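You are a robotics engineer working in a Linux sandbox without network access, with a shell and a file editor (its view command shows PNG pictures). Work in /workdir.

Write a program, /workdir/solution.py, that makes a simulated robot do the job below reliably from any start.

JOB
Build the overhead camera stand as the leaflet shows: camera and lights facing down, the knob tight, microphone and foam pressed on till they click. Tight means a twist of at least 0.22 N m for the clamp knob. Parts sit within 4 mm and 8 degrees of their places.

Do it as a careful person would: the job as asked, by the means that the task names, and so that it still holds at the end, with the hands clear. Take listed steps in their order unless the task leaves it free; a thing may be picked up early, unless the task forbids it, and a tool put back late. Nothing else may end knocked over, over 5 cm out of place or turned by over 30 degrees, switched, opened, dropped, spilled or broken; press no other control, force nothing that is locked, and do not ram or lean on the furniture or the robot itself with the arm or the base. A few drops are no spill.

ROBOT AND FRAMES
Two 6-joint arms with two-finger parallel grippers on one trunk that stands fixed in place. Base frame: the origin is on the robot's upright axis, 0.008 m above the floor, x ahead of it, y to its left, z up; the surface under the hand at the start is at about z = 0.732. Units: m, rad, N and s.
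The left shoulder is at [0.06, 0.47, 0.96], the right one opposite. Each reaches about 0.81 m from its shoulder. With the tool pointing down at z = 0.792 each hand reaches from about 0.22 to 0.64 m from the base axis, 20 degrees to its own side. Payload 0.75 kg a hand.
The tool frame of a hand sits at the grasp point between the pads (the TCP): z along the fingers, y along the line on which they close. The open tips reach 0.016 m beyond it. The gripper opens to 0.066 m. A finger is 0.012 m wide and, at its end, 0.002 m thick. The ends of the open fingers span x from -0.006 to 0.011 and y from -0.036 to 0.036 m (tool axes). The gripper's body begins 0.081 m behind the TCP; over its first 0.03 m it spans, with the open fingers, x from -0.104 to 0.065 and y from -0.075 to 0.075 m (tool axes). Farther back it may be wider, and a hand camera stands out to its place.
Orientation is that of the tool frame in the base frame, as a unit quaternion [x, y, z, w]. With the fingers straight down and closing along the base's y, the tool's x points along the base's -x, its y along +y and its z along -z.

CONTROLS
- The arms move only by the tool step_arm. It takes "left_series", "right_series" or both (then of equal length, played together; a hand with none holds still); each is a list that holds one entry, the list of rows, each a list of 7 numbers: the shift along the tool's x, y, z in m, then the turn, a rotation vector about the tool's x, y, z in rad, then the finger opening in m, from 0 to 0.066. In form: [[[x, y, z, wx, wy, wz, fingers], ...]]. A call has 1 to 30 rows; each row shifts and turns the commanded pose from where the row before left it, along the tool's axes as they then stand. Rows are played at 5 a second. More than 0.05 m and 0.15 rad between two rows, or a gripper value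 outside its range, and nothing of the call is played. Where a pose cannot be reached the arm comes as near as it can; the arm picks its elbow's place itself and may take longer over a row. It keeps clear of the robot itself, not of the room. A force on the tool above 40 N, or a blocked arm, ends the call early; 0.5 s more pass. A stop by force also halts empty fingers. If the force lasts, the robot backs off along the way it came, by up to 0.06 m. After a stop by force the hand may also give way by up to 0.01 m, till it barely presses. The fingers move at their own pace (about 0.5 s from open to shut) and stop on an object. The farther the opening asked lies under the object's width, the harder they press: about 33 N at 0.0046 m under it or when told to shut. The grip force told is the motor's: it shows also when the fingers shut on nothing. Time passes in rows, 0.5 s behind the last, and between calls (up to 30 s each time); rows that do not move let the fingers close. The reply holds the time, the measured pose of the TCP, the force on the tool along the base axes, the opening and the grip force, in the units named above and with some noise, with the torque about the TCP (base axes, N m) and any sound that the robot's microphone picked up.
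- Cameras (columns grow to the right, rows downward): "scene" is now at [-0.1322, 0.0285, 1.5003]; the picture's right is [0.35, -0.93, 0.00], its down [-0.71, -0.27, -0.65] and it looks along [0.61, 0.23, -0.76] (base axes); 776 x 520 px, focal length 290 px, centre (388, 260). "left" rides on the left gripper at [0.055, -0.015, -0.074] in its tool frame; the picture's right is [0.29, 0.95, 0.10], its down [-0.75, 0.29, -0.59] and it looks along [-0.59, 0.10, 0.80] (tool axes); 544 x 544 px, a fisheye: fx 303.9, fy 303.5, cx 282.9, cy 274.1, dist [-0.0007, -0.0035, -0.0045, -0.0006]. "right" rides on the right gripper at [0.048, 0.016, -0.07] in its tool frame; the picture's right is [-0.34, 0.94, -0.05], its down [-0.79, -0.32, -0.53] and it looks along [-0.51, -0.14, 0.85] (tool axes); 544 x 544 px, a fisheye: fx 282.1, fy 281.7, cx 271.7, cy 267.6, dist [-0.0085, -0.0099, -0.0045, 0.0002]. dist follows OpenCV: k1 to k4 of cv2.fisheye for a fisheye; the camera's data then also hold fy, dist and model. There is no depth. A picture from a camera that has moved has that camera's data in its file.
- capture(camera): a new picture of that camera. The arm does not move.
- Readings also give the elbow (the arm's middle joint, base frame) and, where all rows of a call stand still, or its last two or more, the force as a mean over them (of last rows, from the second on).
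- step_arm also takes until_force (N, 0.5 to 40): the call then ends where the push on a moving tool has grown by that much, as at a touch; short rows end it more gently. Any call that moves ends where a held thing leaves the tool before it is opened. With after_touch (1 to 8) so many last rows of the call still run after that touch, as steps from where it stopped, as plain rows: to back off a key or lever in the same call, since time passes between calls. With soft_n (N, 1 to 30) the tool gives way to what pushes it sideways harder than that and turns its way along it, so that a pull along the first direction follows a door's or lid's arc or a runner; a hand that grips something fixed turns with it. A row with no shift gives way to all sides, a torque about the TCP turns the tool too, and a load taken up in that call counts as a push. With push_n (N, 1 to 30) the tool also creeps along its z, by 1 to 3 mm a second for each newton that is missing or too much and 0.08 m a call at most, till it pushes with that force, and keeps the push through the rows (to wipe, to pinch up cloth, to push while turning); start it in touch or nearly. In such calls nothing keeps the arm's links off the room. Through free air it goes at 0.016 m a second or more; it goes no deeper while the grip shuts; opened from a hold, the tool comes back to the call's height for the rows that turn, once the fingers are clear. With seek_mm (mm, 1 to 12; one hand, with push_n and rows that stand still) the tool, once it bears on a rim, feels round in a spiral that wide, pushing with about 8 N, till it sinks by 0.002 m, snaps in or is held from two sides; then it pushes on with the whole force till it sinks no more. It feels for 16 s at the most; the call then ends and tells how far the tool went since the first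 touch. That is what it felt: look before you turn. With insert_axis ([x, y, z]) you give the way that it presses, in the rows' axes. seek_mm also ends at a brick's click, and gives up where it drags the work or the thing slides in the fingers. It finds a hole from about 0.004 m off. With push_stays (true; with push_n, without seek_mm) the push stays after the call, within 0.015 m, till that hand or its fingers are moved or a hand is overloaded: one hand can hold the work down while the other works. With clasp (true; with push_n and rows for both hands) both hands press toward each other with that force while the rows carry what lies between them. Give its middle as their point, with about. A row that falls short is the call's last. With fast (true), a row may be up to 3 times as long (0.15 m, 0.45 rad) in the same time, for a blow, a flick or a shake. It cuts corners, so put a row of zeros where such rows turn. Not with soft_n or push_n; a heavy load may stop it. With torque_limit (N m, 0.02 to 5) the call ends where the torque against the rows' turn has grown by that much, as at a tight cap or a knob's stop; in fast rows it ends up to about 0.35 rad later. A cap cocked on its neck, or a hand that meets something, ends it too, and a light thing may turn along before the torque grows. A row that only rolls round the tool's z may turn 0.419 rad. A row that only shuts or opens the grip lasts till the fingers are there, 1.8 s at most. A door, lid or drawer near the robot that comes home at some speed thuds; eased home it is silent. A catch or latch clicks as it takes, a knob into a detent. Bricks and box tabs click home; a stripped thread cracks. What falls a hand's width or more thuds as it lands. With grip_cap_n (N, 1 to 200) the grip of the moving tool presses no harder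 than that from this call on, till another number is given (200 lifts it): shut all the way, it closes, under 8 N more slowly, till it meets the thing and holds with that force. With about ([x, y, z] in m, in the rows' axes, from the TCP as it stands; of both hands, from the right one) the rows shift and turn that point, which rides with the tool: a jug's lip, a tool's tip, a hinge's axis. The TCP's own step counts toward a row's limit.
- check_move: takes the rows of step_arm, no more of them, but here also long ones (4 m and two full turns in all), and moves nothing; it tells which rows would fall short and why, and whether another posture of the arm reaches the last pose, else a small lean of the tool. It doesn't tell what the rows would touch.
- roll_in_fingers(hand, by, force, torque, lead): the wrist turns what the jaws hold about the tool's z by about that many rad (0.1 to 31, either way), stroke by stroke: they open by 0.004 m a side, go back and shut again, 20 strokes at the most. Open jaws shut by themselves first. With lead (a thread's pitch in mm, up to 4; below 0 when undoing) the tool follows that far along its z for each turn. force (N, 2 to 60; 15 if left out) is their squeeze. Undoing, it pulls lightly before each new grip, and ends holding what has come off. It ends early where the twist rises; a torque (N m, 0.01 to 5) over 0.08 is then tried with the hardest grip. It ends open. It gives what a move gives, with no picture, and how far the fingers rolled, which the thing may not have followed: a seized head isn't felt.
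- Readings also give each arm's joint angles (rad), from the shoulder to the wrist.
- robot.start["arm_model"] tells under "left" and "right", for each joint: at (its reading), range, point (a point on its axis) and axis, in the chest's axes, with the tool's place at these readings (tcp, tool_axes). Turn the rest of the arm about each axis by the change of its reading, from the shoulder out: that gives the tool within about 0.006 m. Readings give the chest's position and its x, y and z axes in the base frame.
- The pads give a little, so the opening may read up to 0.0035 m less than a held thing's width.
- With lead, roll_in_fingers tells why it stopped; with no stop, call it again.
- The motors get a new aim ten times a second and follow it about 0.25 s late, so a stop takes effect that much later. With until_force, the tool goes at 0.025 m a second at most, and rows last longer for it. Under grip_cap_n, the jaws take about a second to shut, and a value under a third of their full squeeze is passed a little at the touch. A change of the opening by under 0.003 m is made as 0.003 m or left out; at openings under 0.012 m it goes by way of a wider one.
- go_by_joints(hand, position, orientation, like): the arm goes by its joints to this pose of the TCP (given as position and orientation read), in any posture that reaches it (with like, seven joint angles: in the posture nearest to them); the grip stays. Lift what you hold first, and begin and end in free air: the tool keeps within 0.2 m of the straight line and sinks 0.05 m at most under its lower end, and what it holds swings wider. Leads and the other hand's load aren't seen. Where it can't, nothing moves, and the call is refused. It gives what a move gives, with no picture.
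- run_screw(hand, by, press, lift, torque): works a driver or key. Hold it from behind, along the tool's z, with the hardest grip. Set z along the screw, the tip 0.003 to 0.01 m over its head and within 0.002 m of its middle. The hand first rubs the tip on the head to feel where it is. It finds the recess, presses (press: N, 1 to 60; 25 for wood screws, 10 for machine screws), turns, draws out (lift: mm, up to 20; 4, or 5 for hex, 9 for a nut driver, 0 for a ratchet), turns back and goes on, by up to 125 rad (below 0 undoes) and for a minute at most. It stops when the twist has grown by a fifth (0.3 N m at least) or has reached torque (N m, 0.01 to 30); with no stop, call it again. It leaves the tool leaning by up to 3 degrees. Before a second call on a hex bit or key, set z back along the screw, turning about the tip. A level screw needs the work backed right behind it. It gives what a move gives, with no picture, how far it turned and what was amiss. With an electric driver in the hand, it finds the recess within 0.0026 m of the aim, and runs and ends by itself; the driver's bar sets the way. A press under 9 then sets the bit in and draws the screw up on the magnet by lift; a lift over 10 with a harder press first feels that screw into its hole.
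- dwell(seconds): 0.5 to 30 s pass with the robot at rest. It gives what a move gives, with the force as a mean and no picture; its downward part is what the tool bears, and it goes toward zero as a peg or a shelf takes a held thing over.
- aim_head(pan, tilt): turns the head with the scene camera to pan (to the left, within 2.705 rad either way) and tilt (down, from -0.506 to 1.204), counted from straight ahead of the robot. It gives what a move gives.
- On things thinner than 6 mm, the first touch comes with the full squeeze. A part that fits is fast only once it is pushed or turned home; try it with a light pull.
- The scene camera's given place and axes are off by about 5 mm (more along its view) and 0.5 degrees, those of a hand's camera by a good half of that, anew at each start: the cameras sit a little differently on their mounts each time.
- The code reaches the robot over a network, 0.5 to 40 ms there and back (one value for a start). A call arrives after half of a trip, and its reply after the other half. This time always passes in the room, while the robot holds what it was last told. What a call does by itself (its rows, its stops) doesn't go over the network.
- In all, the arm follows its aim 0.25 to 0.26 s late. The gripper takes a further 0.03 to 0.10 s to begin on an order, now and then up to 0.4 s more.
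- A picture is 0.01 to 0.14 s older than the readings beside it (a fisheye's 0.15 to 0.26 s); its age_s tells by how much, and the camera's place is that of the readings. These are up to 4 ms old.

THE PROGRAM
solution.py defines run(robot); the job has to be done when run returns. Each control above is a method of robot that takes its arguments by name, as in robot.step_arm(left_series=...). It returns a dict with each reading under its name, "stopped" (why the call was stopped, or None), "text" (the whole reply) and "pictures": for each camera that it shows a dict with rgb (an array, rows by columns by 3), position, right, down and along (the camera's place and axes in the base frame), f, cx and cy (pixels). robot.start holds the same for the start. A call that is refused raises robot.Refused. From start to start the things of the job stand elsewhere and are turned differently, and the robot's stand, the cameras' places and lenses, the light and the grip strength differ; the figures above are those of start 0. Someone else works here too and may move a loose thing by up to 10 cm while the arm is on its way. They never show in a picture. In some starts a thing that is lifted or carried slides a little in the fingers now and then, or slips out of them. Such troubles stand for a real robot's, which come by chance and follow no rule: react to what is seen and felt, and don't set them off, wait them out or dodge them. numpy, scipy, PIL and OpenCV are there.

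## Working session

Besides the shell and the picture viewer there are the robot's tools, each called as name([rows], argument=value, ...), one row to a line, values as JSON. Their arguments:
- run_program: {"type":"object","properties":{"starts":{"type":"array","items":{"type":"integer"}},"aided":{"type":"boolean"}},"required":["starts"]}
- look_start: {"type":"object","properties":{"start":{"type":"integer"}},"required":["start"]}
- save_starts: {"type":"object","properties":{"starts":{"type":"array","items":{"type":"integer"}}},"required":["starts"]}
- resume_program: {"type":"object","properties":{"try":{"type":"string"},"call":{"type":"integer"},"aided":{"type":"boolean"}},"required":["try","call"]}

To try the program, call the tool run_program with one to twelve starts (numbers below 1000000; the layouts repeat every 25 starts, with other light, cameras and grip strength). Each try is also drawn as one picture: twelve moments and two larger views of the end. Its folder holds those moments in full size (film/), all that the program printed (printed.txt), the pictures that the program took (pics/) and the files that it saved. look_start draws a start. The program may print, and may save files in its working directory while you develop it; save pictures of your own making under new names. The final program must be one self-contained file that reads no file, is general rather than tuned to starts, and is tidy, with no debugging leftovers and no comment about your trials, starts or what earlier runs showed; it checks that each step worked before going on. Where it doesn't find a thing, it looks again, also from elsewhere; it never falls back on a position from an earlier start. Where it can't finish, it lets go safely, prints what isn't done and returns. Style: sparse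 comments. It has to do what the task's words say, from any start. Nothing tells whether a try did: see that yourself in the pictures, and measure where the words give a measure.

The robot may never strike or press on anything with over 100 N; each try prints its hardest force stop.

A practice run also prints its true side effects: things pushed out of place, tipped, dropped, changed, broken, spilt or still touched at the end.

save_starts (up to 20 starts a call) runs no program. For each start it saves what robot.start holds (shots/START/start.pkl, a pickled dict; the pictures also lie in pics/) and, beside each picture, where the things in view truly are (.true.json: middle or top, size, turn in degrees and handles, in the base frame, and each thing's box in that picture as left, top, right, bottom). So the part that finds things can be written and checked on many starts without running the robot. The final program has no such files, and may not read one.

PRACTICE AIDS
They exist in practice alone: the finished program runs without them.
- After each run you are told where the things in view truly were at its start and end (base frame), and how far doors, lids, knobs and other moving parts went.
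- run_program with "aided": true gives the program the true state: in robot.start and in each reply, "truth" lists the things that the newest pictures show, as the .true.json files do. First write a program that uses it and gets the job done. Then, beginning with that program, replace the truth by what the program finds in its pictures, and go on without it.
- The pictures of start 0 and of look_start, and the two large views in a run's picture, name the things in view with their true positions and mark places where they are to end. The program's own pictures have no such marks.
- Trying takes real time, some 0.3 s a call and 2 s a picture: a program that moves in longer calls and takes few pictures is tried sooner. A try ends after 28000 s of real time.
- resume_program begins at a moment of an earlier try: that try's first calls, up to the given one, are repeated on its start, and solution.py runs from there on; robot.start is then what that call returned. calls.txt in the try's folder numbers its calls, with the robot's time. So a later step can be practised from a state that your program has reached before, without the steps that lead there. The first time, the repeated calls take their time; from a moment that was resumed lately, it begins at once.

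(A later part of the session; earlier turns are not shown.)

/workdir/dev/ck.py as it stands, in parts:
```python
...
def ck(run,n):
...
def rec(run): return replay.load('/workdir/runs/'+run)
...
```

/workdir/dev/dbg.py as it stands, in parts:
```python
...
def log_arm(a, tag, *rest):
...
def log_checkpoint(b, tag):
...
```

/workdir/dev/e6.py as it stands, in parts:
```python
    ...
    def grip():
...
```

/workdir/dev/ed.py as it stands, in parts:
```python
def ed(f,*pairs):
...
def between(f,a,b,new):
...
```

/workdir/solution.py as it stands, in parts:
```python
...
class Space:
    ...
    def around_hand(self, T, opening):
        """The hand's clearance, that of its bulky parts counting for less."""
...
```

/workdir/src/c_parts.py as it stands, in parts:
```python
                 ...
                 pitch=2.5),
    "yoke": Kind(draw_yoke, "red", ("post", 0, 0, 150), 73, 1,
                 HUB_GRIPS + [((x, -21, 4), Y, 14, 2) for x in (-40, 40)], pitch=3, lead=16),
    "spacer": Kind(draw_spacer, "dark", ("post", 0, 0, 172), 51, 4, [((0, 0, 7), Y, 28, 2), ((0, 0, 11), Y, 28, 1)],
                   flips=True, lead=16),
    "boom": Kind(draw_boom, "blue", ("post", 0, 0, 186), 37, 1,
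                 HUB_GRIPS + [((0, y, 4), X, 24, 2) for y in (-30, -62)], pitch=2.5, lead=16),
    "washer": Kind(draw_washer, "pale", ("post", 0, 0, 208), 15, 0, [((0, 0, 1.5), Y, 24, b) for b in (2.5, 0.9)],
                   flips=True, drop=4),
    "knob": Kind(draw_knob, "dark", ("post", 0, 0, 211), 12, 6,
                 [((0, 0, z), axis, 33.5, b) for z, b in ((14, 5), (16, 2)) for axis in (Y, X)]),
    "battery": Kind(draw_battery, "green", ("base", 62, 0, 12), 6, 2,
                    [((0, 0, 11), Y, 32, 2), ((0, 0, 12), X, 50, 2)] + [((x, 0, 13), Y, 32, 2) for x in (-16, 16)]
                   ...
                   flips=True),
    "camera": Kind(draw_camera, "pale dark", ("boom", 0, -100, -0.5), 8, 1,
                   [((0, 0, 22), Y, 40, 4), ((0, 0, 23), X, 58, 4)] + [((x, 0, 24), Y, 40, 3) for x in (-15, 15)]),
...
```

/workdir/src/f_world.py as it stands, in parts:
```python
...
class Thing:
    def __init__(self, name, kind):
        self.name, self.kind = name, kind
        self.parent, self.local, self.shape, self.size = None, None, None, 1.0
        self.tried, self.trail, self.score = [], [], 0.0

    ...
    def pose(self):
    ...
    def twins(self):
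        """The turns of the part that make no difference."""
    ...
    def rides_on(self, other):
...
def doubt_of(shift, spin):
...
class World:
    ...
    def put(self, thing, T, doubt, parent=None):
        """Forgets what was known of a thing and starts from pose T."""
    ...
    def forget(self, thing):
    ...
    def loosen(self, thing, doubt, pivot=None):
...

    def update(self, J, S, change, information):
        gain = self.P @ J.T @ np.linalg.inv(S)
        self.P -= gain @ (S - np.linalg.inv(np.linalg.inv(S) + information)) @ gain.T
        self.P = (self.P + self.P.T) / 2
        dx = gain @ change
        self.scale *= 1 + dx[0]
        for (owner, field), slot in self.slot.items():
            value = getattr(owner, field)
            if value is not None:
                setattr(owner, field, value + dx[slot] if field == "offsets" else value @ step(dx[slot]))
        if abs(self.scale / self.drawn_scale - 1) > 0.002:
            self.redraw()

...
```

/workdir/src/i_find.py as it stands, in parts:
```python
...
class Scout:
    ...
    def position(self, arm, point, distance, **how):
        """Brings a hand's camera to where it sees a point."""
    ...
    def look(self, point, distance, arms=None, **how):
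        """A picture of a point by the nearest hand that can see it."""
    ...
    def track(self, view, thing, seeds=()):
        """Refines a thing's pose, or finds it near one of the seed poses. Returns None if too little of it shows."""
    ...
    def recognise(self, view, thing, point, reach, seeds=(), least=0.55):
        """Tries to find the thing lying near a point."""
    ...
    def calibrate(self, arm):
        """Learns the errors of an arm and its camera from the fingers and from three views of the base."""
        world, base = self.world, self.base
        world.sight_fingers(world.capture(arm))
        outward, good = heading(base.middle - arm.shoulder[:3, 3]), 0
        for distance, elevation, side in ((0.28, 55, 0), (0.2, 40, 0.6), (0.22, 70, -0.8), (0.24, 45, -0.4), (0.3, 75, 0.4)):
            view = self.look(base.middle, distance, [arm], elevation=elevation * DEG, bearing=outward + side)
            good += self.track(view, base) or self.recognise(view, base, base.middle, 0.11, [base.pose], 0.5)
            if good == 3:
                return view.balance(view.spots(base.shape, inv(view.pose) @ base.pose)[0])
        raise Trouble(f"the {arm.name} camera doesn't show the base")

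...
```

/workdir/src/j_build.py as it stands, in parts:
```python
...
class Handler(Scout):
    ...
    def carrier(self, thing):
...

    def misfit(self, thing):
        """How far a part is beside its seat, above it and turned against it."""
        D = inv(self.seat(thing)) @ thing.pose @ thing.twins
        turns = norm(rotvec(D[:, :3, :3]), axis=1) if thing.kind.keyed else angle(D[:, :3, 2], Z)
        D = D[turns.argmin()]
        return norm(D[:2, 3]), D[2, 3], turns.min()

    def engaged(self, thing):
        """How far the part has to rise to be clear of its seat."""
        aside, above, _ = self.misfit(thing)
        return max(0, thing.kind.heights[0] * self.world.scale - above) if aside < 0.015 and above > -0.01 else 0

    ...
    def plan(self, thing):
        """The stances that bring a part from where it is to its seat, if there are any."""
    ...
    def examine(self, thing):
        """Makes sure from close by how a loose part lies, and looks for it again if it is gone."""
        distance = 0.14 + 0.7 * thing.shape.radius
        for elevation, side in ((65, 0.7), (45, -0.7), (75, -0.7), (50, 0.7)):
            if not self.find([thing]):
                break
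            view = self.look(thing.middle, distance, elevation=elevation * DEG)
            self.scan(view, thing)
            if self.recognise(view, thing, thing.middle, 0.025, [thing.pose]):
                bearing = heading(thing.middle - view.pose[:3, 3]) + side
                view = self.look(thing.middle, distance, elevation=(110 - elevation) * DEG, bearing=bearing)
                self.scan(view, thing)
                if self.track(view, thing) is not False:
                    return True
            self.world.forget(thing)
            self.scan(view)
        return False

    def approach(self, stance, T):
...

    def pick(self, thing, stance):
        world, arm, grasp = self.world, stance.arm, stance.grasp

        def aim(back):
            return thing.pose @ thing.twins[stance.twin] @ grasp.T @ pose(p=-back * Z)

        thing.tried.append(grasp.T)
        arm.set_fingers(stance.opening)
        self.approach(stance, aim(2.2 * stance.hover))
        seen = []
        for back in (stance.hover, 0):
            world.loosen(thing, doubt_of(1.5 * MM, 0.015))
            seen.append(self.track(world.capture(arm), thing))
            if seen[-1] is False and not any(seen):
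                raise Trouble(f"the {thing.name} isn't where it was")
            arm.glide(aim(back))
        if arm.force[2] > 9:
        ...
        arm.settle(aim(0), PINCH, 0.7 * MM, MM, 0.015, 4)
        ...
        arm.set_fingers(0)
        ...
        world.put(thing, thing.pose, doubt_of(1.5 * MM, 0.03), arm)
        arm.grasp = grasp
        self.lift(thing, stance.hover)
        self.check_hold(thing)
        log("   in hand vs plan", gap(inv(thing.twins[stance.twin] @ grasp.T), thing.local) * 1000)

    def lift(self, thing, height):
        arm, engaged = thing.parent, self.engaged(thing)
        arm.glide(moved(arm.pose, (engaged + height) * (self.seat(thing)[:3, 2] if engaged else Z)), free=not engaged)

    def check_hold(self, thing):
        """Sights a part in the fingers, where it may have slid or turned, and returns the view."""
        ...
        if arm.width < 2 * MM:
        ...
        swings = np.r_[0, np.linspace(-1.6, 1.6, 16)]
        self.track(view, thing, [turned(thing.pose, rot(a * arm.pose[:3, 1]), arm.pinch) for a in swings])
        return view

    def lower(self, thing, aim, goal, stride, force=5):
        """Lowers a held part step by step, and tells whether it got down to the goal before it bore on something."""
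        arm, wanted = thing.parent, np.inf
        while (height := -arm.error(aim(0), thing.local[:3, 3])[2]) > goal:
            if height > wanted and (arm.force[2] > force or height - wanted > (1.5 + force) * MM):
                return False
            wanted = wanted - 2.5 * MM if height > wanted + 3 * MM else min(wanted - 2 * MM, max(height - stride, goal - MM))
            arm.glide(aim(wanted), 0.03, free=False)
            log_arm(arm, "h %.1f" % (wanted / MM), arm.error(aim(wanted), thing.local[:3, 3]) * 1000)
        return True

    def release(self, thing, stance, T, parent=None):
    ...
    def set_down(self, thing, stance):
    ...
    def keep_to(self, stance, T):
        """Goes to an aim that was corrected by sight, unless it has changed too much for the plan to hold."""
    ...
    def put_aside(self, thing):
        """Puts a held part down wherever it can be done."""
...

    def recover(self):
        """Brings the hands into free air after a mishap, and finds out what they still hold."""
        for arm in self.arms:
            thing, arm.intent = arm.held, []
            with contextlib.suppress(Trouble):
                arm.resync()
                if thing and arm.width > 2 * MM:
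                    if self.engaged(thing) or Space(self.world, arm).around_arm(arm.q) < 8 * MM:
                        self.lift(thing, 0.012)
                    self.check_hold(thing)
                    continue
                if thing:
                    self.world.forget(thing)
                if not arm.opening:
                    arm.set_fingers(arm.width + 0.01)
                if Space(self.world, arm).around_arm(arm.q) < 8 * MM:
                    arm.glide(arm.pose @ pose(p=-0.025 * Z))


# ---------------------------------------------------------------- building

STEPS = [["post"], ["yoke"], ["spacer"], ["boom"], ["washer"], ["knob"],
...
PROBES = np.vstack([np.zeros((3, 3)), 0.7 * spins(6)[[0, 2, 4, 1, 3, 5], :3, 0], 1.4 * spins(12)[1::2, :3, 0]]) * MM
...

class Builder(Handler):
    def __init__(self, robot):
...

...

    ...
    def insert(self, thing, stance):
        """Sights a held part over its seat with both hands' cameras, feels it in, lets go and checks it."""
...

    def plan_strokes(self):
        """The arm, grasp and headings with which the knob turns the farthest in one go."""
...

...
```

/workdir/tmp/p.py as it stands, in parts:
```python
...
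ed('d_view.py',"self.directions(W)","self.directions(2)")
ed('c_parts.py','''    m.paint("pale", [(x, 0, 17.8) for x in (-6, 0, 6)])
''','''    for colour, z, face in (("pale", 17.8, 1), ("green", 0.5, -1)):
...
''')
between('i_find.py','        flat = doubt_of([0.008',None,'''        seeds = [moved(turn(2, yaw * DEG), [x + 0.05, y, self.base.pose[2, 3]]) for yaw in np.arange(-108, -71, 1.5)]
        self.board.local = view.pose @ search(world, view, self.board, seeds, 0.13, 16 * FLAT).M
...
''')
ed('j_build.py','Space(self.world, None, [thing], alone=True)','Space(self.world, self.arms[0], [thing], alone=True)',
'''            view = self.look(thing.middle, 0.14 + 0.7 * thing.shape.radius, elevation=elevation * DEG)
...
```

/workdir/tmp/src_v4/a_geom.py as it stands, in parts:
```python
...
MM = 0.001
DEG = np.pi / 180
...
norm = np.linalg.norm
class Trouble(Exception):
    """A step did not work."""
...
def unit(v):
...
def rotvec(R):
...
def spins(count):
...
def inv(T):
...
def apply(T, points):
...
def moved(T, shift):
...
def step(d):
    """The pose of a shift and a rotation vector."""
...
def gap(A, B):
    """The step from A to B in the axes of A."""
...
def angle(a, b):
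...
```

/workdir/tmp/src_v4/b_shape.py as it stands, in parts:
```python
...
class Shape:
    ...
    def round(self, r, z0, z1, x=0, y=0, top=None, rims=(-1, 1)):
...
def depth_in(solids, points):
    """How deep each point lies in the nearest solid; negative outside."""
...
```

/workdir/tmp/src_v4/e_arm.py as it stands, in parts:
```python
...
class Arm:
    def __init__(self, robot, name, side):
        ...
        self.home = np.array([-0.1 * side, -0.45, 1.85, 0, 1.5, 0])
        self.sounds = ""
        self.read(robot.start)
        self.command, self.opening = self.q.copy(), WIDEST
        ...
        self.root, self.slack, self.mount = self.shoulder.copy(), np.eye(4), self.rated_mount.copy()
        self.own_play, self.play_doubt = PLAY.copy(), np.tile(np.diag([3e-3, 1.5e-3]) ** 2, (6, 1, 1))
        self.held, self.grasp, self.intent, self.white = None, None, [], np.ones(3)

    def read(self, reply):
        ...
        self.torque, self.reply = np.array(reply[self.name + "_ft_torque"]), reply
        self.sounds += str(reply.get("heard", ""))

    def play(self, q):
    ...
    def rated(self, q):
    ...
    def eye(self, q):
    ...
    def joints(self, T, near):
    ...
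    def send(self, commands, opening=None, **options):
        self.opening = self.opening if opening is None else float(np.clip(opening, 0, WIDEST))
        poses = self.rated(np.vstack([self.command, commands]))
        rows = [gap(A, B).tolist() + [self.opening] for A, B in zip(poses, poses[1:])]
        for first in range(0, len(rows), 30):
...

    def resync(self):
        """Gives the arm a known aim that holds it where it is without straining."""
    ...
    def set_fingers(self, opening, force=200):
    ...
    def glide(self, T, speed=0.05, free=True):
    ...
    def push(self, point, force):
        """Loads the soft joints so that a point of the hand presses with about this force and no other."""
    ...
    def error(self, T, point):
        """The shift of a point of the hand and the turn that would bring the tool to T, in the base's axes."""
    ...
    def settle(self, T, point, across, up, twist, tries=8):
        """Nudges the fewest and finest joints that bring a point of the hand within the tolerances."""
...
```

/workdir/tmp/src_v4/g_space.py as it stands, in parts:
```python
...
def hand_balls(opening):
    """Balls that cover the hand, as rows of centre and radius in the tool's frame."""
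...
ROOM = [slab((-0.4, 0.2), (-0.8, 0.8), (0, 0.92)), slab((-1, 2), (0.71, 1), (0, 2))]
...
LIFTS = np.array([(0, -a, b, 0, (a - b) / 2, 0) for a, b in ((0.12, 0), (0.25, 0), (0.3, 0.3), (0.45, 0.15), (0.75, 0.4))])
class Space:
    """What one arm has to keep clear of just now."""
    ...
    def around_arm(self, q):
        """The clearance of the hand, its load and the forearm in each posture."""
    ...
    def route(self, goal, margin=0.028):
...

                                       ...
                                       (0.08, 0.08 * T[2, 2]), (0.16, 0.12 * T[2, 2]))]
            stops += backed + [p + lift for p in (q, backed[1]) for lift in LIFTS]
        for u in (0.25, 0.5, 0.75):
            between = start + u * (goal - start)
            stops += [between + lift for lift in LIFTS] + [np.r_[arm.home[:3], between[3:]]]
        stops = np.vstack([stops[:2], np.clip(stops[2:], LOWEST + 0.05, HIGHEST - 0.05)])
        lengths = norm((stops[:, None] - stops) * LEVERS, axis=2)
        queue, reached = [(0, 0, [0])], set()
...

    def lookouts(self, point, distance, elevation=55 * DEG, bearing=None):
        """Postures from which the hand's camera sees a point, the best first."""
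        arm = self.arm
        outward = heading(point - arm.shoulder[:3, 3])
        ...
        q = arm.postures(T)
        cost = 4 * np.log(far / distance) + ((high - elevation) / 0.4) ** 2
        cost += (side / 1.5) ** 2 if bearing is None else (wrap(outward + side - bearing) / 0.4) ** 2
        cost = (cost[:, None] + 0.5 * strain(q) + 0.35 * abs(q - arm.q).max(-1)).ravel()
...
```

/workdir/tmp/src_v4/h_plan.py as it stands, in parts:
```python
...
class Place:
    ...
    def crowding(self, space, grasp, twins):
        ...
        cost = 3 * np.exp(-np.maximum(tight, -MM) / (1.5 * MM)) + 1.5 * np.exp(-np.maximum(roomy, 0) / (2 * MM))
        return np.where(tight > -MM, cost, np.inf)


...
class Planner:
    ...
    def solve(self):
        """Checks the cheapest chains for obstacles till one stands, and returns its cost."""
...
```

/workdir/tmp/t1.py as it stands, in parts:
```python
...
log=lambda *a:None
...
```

```bash
cd /workdir && python3 - <<'E'
import sys;sys.path.insert(0,'dev')
from ed import *
ed('c_parts.py','("base", 62, 0, 12), 6, 2','("base", 62, 0, 13.3), 4.5, 2','("boom", 0, -100, -0.5), 8, 1','("boom", 0, -100, 0.7), 7, 1',
 '("post", 0, 0, 150), 73','("post", 0, 0, 150.2), 72.8','("post", 0, 0, 172), 51','("post", 0, 0, 172.3), 50.7','("post", 0, 0, 186), 37','("post", 0, 0, 186.4), 36.6','("post", 0, 0, 208), 15','("post", 0, 0, 208.4), 14.6','("post", 0, 0, 211), 12','("post", 0, 0, 211.4), 11.6')
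ed('e_arm.py','''        poses = self.rated(np.vstack([self.command, commands]))
''','''        run_up = np.linspace(self.command, commands[0], 2 + int(abs(commands[0] - self.command).sum() / 0.07))
        commands = np.vstack([run_up[1:-1], commands])
        poses = self.rated(np.vstack([self.command, commands]))
''')
ed('f_world.py','''    def update(self, J, S, change, information):
''','''    def pin(self, thing, change, information):
        """Takes it as measured that a thing's pose on its parent is off by this step."""
        J = np.eye(len(self.P))[self.slot[thing, "local"]]
        S = J @ self.P @ J.T + doubt_of(0.02 * MM, 1e-4)
        self.update(J, S, np.linalg.solve(np.linalg.inv(S) + information, information @ change), information)

    def update(self, J, S, change, information):
''')
ed('g_space.py','''            stops += backed + [p + lift for p in (q, backed[1]) for lift in LIFTS]
''','''            stops += backed + [p + lift for p in (q, backed[1]) for lift in LIFTS]
            if margin < 0.02:
                aside = np.array([arm.joints(moved(T, far * S[:3, 0] + up * Z), q) for S in spins(12)
                                  for far, up in ((0.04, 0.002), (0.08, 0.01), (0.12, 0.04), (0.12, 0.15))])
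                stops += list(aside[self.around_arm(aside) > self.around_arm(q)])
''','''    def lookouts(self, point, distance, elevation=55 * DEG, bearing=None):
        """Postures from which the hand's camera sees a point, the best first."""
''','''    def lookouts(self, point, distance, elevation=55 * DEG, bearing=None, across=np.zeros(3)):
        """Postures from which the hand's camera sees a point, the best first; across is a line of sight to avoid."""
''','''((high - elevation) / 0.4) ** 2
''','''((high - elevation) / 0.4) ** 2 + 3 * (unit(point - eyes) @ across) ** 2
''')
ed('i_find.py','''            good += self.track(view, base) or self.recognise(view, base, base.middle, 0.11, [base.pose], 0.5)
''','''            good += self.track(view, base) or self.recognise(view, base, base.middle, 0.11, [base.pose])
''','''        for distance, elevation, side in ((0.28, 55, 0), (0.2, 40, 0.6), (0.22, 70, -0.8), (0.24, 45, -0.4), (0.3, 75, 0.4)):
''','''        for distance, elevation, side in 2 * ((0.28, 55, 0), (0.2, 40, 0.6), (0.22, 70, -0.8), (0.3, 45, -0.4)):
''')
between('j_build.py','    def misfit(self','    def engaged(','''    def nearest_seat(self, thing):
        """The seated pose of a part that is turned the least against its present one."""
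        seats = self.seat(thing) @ thing.twins
        return seats[(seats * thing.pose)[:, :3, :3].sum((1, 2)).argmax()]

    def misfit(self, thing):
        """How far a part is beside its seat, above it and turned against it."""
        seat, T = self.seat(thing), thing.pose
        D = inv(seat) @ T @ inv(self.nearest_seat(thing)) @ seat
        return norm(D[:2, 3]), D[2, 3], norm(rotvec(D[:3, :3])) if thing.kind.keyed else angle(D[:3, 2], Z)

''')
ed('j_build.py','''    def pick(self, thing, stance):
''','''    def grip(self, thing, stance):
''','''        arm.grasp = grasp
        self.lift(thing, stance.hover)
        self.check_hold(thing)
        log("   in hand vs plan", gap(inv(thing.twins[stance.twin] @ grasp.T), thing.local) * 1000)
''','''        arm.grasp = grasp
''','''        arm.glide(moved(arm.pose, (engaged + height) * (self.seat(thing)[:3, 2] if engaged else Z)), free=not engaged)
''','''        arm.glide(moved(arm.pose, (engaged + height) * (self.seat(thing)[:3, 2] if engaged else Z)), free=not engaged)
        self.check_hold(thing)
''','''for a in swings])
        return view
''','''for a in swings])
        closing = thing.local[1, :3]
        square = unit(closing.round() if thing.kind.keyed else closing * [1, 1, 0])
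        if arm.grasp.firm and angle(square, closing) < 0.2:
            information = np.pad(np.eye(3) - np.outer(closing, closing), (3, 0)) / 0.02 ** 2
            world.pin(thing, np.r_[0, 0, 0, np.cross(square, closing)], information)
        return view
''','''        """Lowers a held part step by step, and tells whether it got down to the goal before it bore on something."""
''','''        """Lowers a held part step by step to the goal, or till it bears on something, and returns its height."""
''','''                return False
            wanted = wanted''','''                break
            wanted = wanted''','''thing.local[:3, 3]) * 1000)
        return True
''','''thing.local[:3, 3]) * 1000)
        return height
''')
between('j_build.py','    def recover(self','\n\n# ----','''    def recover(self):
        """Brings the hands into free air after a mishap, and finds out what they still hold."""
        for arm in self.arms:
            thing, arm.intent = arm.held, []
            with contextlib.suppress(Trouble):
                arm.resync()
                if thing:
                    aside, above, _ = self.misfit(thing)
                    rise, mouth, _ = thing.kind.heights
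                    if aside < 0.015 and -0.01 < above < (mouth - 4 * MM if arm.width > 2 * MM else rise + 0.02):
                        self.world.put(thing, thing.pose, doubt_of(2 * MM, 0.03), self.carrier(thing))
                    elif arm.width <= 2 * MM:
                        self.world.forget(thing)
                if not arm.held and not arm.opening:
                    arm.set_fingers(arm.width + 0.01)
                cramped = Space(self.world, arm).around_arm(arm.q) < 8 * MM
                if arm.held:
                    self.lift(thing, 0.012 * cramped)
                elif cramped:
                    arm.glide(arm.pose @ pose(p=-0.025 * Z))
''')
between('j_build.py','class Builder(Handler):','    def plan_strokes(','''class Insertion:
    """Sights a held part over its seat with both hands' cameras, feels it in, lets go and checks it."""

    def __init__(self, builder, thing, stance):
        self.builder, self.world, self.thing, self.stance, self.arm = builder, builder.world, thing, stance, stance.arm
        self.rise, self.mouth, self.drop = thing.kind.heights * self.world.scale
        self.spin, self.aside, self.cameras = inv(builder.seat(thing)) @ stance.place.T, np.zeros(3), [self.arm]
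        self.world.put(thing, thing.pose @ inv(thing.twins[stance.twin]), doubt_of(MM, 0.02), self.arm)

    def aim(self, height):
        return self.builder.seat(self.thing) @ pose(p=self.aside + height * Z) @ self.spin @ inv(self.thing.local)

    def lower(self, goal, stride, force):
        return self.builder.lower(self.thing, self.aim, goal, stride, force)

    def watch(self):
        """Brings the other hand's camera to see the seat from a new side."""
        arm, other, last = self.arm, self.builder.other(self.arm), self.cameras[-1]
        point = apply(self.builder.seat(self.thing), self.mouth * Z)
        arm.intent = [arm.joints(T, arm.q) for T in (self.aim(self.rise / 2), self.aim(0), self.aim(0) @ pose(p=-0.045 * Z))]
        with contextlib.suppress(Trouble):
            self.builder.position(other, point, 0.13, elevation=25 * DEG, across=unit(point - last.eye(last.q)[:3, 3]))
            self.cameras = [arm, other]
        arm.intent = []

    def sight(self, needed=True):
        builder, thing = self.builder, self.thing
        builder.unsettle()
        seen = builder.sight_stand(builder.check_hold(thing))
        for view in map(self.world.capture, self.cameras[1:]):
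            seen += builder.sight_stand(view)
            builder.track(view, thing)
        if True not in seen and (needed or False in seen):
            builder.find_stand()
            raise Trouble("the stand isn't where it was")

    def sunk_below(self, height):
        self.builder.sight_stand(self.builder.check_hold(self.thing))
        aside, above, askew = self.builder.misfit(self.thing)
        log("   entered %.1f %.1f %.1f" % (aside / MM, above / MM, askew / DEG))
        return above < height and aside < 3 * MM and askew < 5 * DEG

    def enter(self, level):
        """Probes round the aim till the part sinks past a level at which it may catch."""
        thing, arm, rim = self.thing, self.arm, level
        stiff = thing.kind.clicks or thing is self.builder.knob
        for count, self.aside in enumerate(PROBES):
            arm.glide(self.aim(rim + 4 * MM))
            if count % 3 == 2:
                self.watch()
            self.sight()
            self.builder.keep_to(self.stance, self.aim(rim + 2.5 * MM))
            arm.settle(self.aim(rim + 2 * MM), thing.local[:3, 3], (0.35 if level == self.mouth else 1) * MM, 1.5 * MM, 0.01)
            log_arm(arm, "over %.1f" % (rim / MM), self.aside * 1000, arm.error(self.aim(rim + 2 * MM), thing.local[:3, 3]) * 1000)
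            height = self.lower(rim - 2.7 * MM, 4 * MM, 8 if stiff else 5)
            if height < rim - 1.9 * MM and self.sunk_below(rim - 1.7 * MM):
                if level > self.mouth:
                    return
                self.lower(self.drop + 2 * MM, 12 * MM, 7)
                self.lower(self.drop - 0.7 * MM, 3 * MM, 3.5)
                if stiff or self.sunk_below(max(self.drop + 1.8 * MM, level - 0.01)):
                    return
            rim = np.clip(height, rim, level + 1.5 * MM)
            arm.glide(moved(arm.pose, 6 * MM * Z), free=False)
        raise Trouble(f"the {thing.name} doesn't go in")

    def carry_out(self):
        builder, thing, stance = self.builder, self.thing, self.stance
        builder.approach(stance, self.aim(self.rise + stance.hover))
        self.sight(needed=False)
        builder.keep_to(stance, self.aim(self.rise + 8 * MM))
        self.watch()
        for level in sorted({self.rise, self.mouth}, reverse=True):
            self.enter(level)
        if thing.kind.clicks:
            builder.press(thing)
        rest = builder.misfit(thing)[1] if thing is builder.knob else 0
        builder.release(thing, stance, builder.seat(thing) @ self.spin @ pose(p=rest * Z), builder.carrier(thing))
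        builder.inspect(thing, self.cameras)


class Builder(Handler):
    def __init__(self, robot):
        super().__init__(robot)
        self.knob, self.done = self.things["knob"], []

    def stand(self):
        return [thing for thing in self.world.things if thing.known and thing.rides_on(self.base)]

    def unsettle(self):
        """Allows for what a touch may have done to the stand."""
        self.world.loosen(self.base, doubt_of([MM, MM, 0], [0, 0, 0.008]))
        for thing in self.stand()[1:]:
            self.world.loosen(thing, doubt_of(0.15 * MM, [0.003, 0.003, 0.012]), np.zeros(3))
            change = gap(thing.pose, self.nearest_seat(thing))
            if thing.name in self.done and norm(change[:3]) < 3 * MM:
                self.world.pin(thing, change, doubt_of(1 / (0.6 * MM), 0))

    def sight_stand(self, view, leave_out=None):
        return [self.track(view, thing) for thing in self.stand() if thing is not leave_out]

    def find_stand(self):
        for distance in (0.26, 0.36):
            view = self.look(self.base.middle, distance, elevation=45 * DEG)
            if self.recognise(view, self.base, self.base.middle, 0.11, [self.base.pose], 0.5):
                return

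    def seated(self, thing):
        aside, above, askew = self.misfit(thing)
        log("  misfit", thing.name, "%.1f %.1f %.1f" % (aside / MM, above / MM, askew / DEG))
        return aside < 3 * MM and -4 * MM < above < (11.5 if thing is self.knob else 2.4) * MM and askew < 6 * DEG

    def placed(self, thing):
        return thing in self.stand() and self.seated(thing)

    def inspect(self, thing, cameras=()):
        """Looks at a part from two sides, and tells whether it sits in its place."""
        def views():
            yield from map(self.world.capture, cameras)
            for arm, elevation in zip(self.arms * 2, (35, 35, 65, 65)):
                with contextlib.suppress(Trouble):
                    yield self.look(thing.middle, 0.14 + 0.5 * thing.shape.radius, [arm], elevation=elevation * DEG)

        heights, seen = np.arange(0, thing.kind.heights[0] + 0.01, 0.012), 0
        for view in views():
            self.unsettle()
            self.sight_stand(view, thing)
            seen += bool(self.track(view, thing, [thing.pose, *moved(self.seat(thing), heights[:, None] * Z)]))
            if seen > 1 and self.seated(thing):
                return True
        if not seen:
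            self.world.forget(thing)
        return self.placed(thing)

    def locate(self, thing):
        """Looks for a part on the table, and then at its seat."""
        if self.examine(thing):
            return
        self.world.put(thing, self.seat(thing), doubt_of(2 * MM, 0.03), self.carrier(thing))
        self.inspect(thing)

    def press(self, thing):
        """Presses a held part home, harder and harder till it clicks."""
        arm = thing.parent
        for force in range(6, 40, 4):
            if not thing.clicked and arm.force[2] < 31:
                arm.push(thing.middle, -force * self.seat(thing)[:3, 2])
                log_arm(arm, "press %d" % force, np.array(self.misfit(thing)) * 1000)

    def advance(self, thing):
        """Takes a part one move nearer to its seat."""
        if thing.parent not in self.arms:
            stances, unpressed = self.plan(thing), self.placed(thing)
            if not stances:
                raise Trouble("no grasp brings it to its place")
            self.grip(thing, stances[0])
            if unpressed:
                self.press(thing)
                self.release(thing, stances[0], thing.pose, self.carrier(thing))
                return self.inspect(thing)
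            self.lift(thing, stances[0].hover)
            log("   in hand vs plan", gap(inv(thing.twins[stances[0].twin] @ stances[0].grasp.T), thing.local) * 1000)
        stances = self.plan(thing)
        if not stances:
            self.put_aside(thing)
        elif len(stances) > 1:
            self.set_down(thing, stances[0])
        else:
            Insertion(self, thing, stances[0]).carry_out()

    def mount(self, thing):
        """Brings a part to its seat, and starts over from wherever a mishap leaves it."""
        reason, patience = "it didn't stay in its place", 14
        while not (self.placed(thing) and thing.clicked >= thing.kind.clicks):
            if patience <= 0:
                raise Trouble(f"the {thing.name} isn't mounted: {reason}")
            patience -= 1
            log_checkpoint(self, thing.name)
            try:
                if not (thing.known and thing.parent):
                    self.locate(thing)
                if thing.known:
                    self.advance(thing)
                else:
                    reason, patience = "it can't be found", patience - 6
            except Trouble as trouble:
                reason = str(trouble)
                log("TROUBLE", reason)
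                thing.tried += 2 * thing.tried[-1:]
                self.recover()
                if thing in self.stand():
                    self.inspect(thing)

''')
ed('f_world.py','self.tried, self.trail, self.score = [], [], 0.0','self.tried, self.trail, self.score, self.clicked = [], [], 0.0, False')
ed('e_arm.py','''        self.sounds = ""
''','''        self.held, self.grasp, self.intent, self.white = None, None, [], np.ones(3)
''','''(6, 1, 1))
        self.held, self.grasp, self.intent, self.white = None, None, [], np.ones(3)
''','''(6, 1, 1))
''','''        self.sounds += str(reply.get("heard", ""))
''','''        if self.held and any(sound in str(reply.get("heard")) for sound in ("snap", "click")):
            self.held.clicked = True
''')
E
./mk.sh dev/main.py; time python3 tmp/t1.py | grep -v "^   0"; cat > tmp/t2.py <<'E'
exec(open('/workdir/dev/ck.py').read())
for run in ('020_start21','020_start3','019_start0','019_start12'):
    print([(i,n,r['heard']) for i,(n,k,r) in enumerate(rec(run)) if isinstance(r,dict) and r.get('heard')])
E
python3 tmp/t2.py; dev/lg.sh 020_start21 1170 1195 ' h |over|entered|closed|EVENT' | cut -c1-110
```

```text
weight left [-1.09  0.01  1.81 -0.06  1.35 -0.76] [-0.81  0.43  2.05 -0.68  0.62  2.15] [47.73  1.92] [62.   61.22]
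no free way for the left arm
weight left [-0.64  0.58  2.01 -1.07  0.92  2.64] [-0.43  0.63  1.06 -0.94  1.35  1.57] [-5.92 16.2 ] [62. 62.]
[[-0.43  0.54  2.02 -0.92  1.03  2.7 ]
 [-0.32  0.23  1.93 -0.74  1.36  2.43]
 [-0.28  0.51  1.23 -0.94  1.43  1.7 ]
 [-0.43  0.63  1.06 -0.94  1.35  1.57]]
battery right [0.71 0.87 1.29 1.04 0.55 1.29] [ 0.64  0.96  1.27  1.53  0.71 -1.98] [27.07 27.  ] [62. 62.]
[[ 0.67  0.75  1.42  1.06  0.57  1.24]
 [ 0.64  0.96  1.27  1.53  0.71 -1.98]]
camera right [0.91 0.73 1.37 0.2  0.79 2.52] [0.83 0.53 1.75 0.67 0.48 2.03] [-4.81 36.27] [62. 62.]
[[0.89 0.67 1.49 0.22 0.74 2.48]
 [0.87 0.55 1.57 0.22 0.79 2.47]
 [0.83 0.53 1.75 0.67 0.48 2.03]]
[(1135, 'step_arm', 'snap'), (1188, 'step_arm', 'snap')]
[(1422, 'step_arm', 'snap'), (1430, 'step_arm', 'thud')]
[(984, 'step_arm', 'snap'), (1027, 'step_arm', 'snap')]
[(1100, 'step_arm', 'snap'), (1146, 'step_arm', 'snap')]
1181 l over 12.5 [0.000 0.000 0.000] [-1.1 -0.1 -0.7 -1.5 0.3 -1.4] F [-0.100 1.000 -0.200] w 21.6 
1182 l h 11.2 [-0.3 0.7 -1.2 0.2 1.8 1.1] F [0.500 0.300 0.900] w 21.6 
1183 l h 8.8 [-1.0 2.0 -3.3 6.8 7.7 3.4] F [-0.8 -0.2 3.7] w 21.6 
1184 l h 6.3 [-1.4 2.4 -5.0 11.7 9.4 0.4] F [-1.1 -0.4 5.1] w 21.6 
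1185 l h 3.8 [0.1 0.8 -1.5 6.9 6.6 2.2] F [0.6 -1.0 2.4] w 21.6 
1186 entered 1.2 7.3 1.0
1187 l h 1.0 [-0.8 2.7 -3.7 7.3 9.3 3.9] F [-2.1 0.8 3.5] w 21.6 
1188 EVENT snap None
1188 l h -1.5 [-0.5 2.8 -5.0 11.3 9.4 7.8] F [-2.7 1.9 5.8] w 21.6 snap
1189 l h -4.0 [-1.4 3.0 -8.4 19.3 10.2 -2.5] F [-4.3 2.8 10.7] w 21.6 
1190 l h 1.4 [-0.8 1.2 -2.2 1.8 0.6 4.5] F [-3.4 2.8 -1.1] w 21.6 
1191 l h -0.6 [-0.3 2.1 -3.9 6.0 1.2 2.6] F [0.2 0.2 5.5] w 21.6 
real	0m30.489s
user	0m30.235s
sys	0m0.248s
```

```bash
cd /workdir && python3 - <<'E'
import sys;sys.path.insert(0,'dev')
from ed import *
ed('j_build.py','''doubt_of(MM, 0.02), self.arm)
''','''doubt_of(MM, 0.02), self.arm)
        thing.clicked = False
''','''            if height < rim - 1.9 * MM and self.sunk_below(rim - 1.7 * MM):''','''            if thing.clicked or height < rim - 1.9 * MM and self.sunk_below(rim - 1.7 * MM):''',
'''thing.local[:3, 3])[2]) > goal:''','''thing.local[:3, 3])[2]) > goal and not thing.clicked:''',
'''        thing.tried.append(grasp.T)
''','''        thing.tried.append(grasp.T)
        thing.clicked = False
''')
ed('j_build.py','''doubt_of(MM, 0.02), self.arm)
        thing.clicked = False
''','''doubt_of(MM, 0.02), self.arm)
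''')
ed('h_plan.py','''        return np.where(tight > -MM, cost, np.inf)
''','''        cost += 3 * (space.around_hand(tools @ pose(p=-0.07 * Z), grasp.openings[-1]) < 0)
        return np.where(tight > -MM, cost, np.inf)
''')
E
./mk.sh dev/main.py; python3 tmp/t1.py | grep -v "^   0" | head -4; python3 -m pyflakes solution.py 2>&1 | head -3
```

```text
weight left [-1.09  0.01  1.81 -0.06  1.35 -0.76] [-0.81  0.43  2.05 -0.68  0.62  2.15] [47.73  1.92] [62.   61.22]
no free way for the left arm
weight left [-0.64  0.58  2.01 -1.07  0.92  2.64] [-0.43  0.63  1.06 -0.94  1.35  1.57] [-5.92 16.2 ] [62. 62.]
[[-0.43  0.54  2.02 -0.92  1.03  2.7 ]
python3.13: No module named pyflakes
```

```bash
cd /workdir && cat > tmp/t1.py <<'E'
exec(open('/workdir/dev/ck.py').read())
log=lambda *a:None
b=ck('020_start21',817);t=b.things['weight'];t.tried=[];s=b.plan(t)[0];a=s.arm
print(s.cost,s.hover,s.opening)
for back in (0,.02,.04,.05,.07,.09,.12,.16):
    T=t.pose@t.twins[s.twin]@s.grasp.T@pose(p=-back*Z);B=hand_balls(s.opening);P=apply(T,B[:,:3])
    o=[]
    for n,sol in [(x.name,x.solids) for x in b.things.values() if x.known]+[('room',ROOM)]:
        c=-depth_in(sol,P)-B[:,3]
        if c.min()<.01:o.append((n,round(c.min()*1000),(B[c.argmin()]*1000).round()))
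    print(back,o)
E
python3 tmp/t1.py
```

```text
8.608931 0.009000000000000001 0.0504619431409548
0 [('board', 4, array([-1., 26., 16.,  0.])), ('base', 1, array([-3., 29., 11.,  1.])), ('yoke', 9, array([ -86.,  -12., -115.,   24.])), ('boom', 2, array([   0.,    0., -200.,   38.])), ('weight', 7, array([ 4., 26., 16.,  0.])), ('room', 9, array([ 53., -12., -76.,  18.]))]
0.02 [('yoke', -2, array([ -86.,  -12., -115.,   24.])), ('boom', 2, array([   0.,    0., -200.,   38.])), ('first light', 5, array([ -86.,  -12., -115.,   24.])), ('second light', 10, array([-10.,  63., -95.,  20.])), ('weight', 8, array([  4., -26.,  16.,   0.])), ('room', 10, array([ 53., -12., -76.,  18.]))]
0.04 [('yoke', -4, array([ -86.,  -12., -115.,   24.])), ('boom', -12, array([ -52.,   12., -125.,   24.])), ('first light', 2, array([ -86.,  -12., -115.,   24.])), ('second light', 9, array([-10.,  63., -95.,  20.]))]
0.05 [('yoke', -6, array([ -86.,  -12., -115.,   24.])), ('boom', -22, array([ -52.,   12., -125.,   24.])), ('first light', 1, array([ -86.,  -12., -115.,   24.])), ('second light', 9, array([-10.,  63., -95.,  20.]))]
0.07 [('yoke', 5, array([ -86.,  -12., -115.,   24.])), ('boom', -26, array([ -86.,   12., -115.,   24.])), ('first light', -2, array([ -86.,  -12., -115.,   24.])), ('second light', 9, array([-10.,  63., -95.,  20.]))]
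0.09 [('boom', -13, array([ -86.,   12., -115.,   24.])), ('first light', 8, array([ -86.,  -12., -115.,   24.])), ('second light', 9, array([-10.,  63., -95.,  20.]))]
0.12 [('boom', -4, array([-12.,  39., -66.,  15.]))]
0.16 [('boom', 7, array([-12.,  39., -46.,  15.]))]
```

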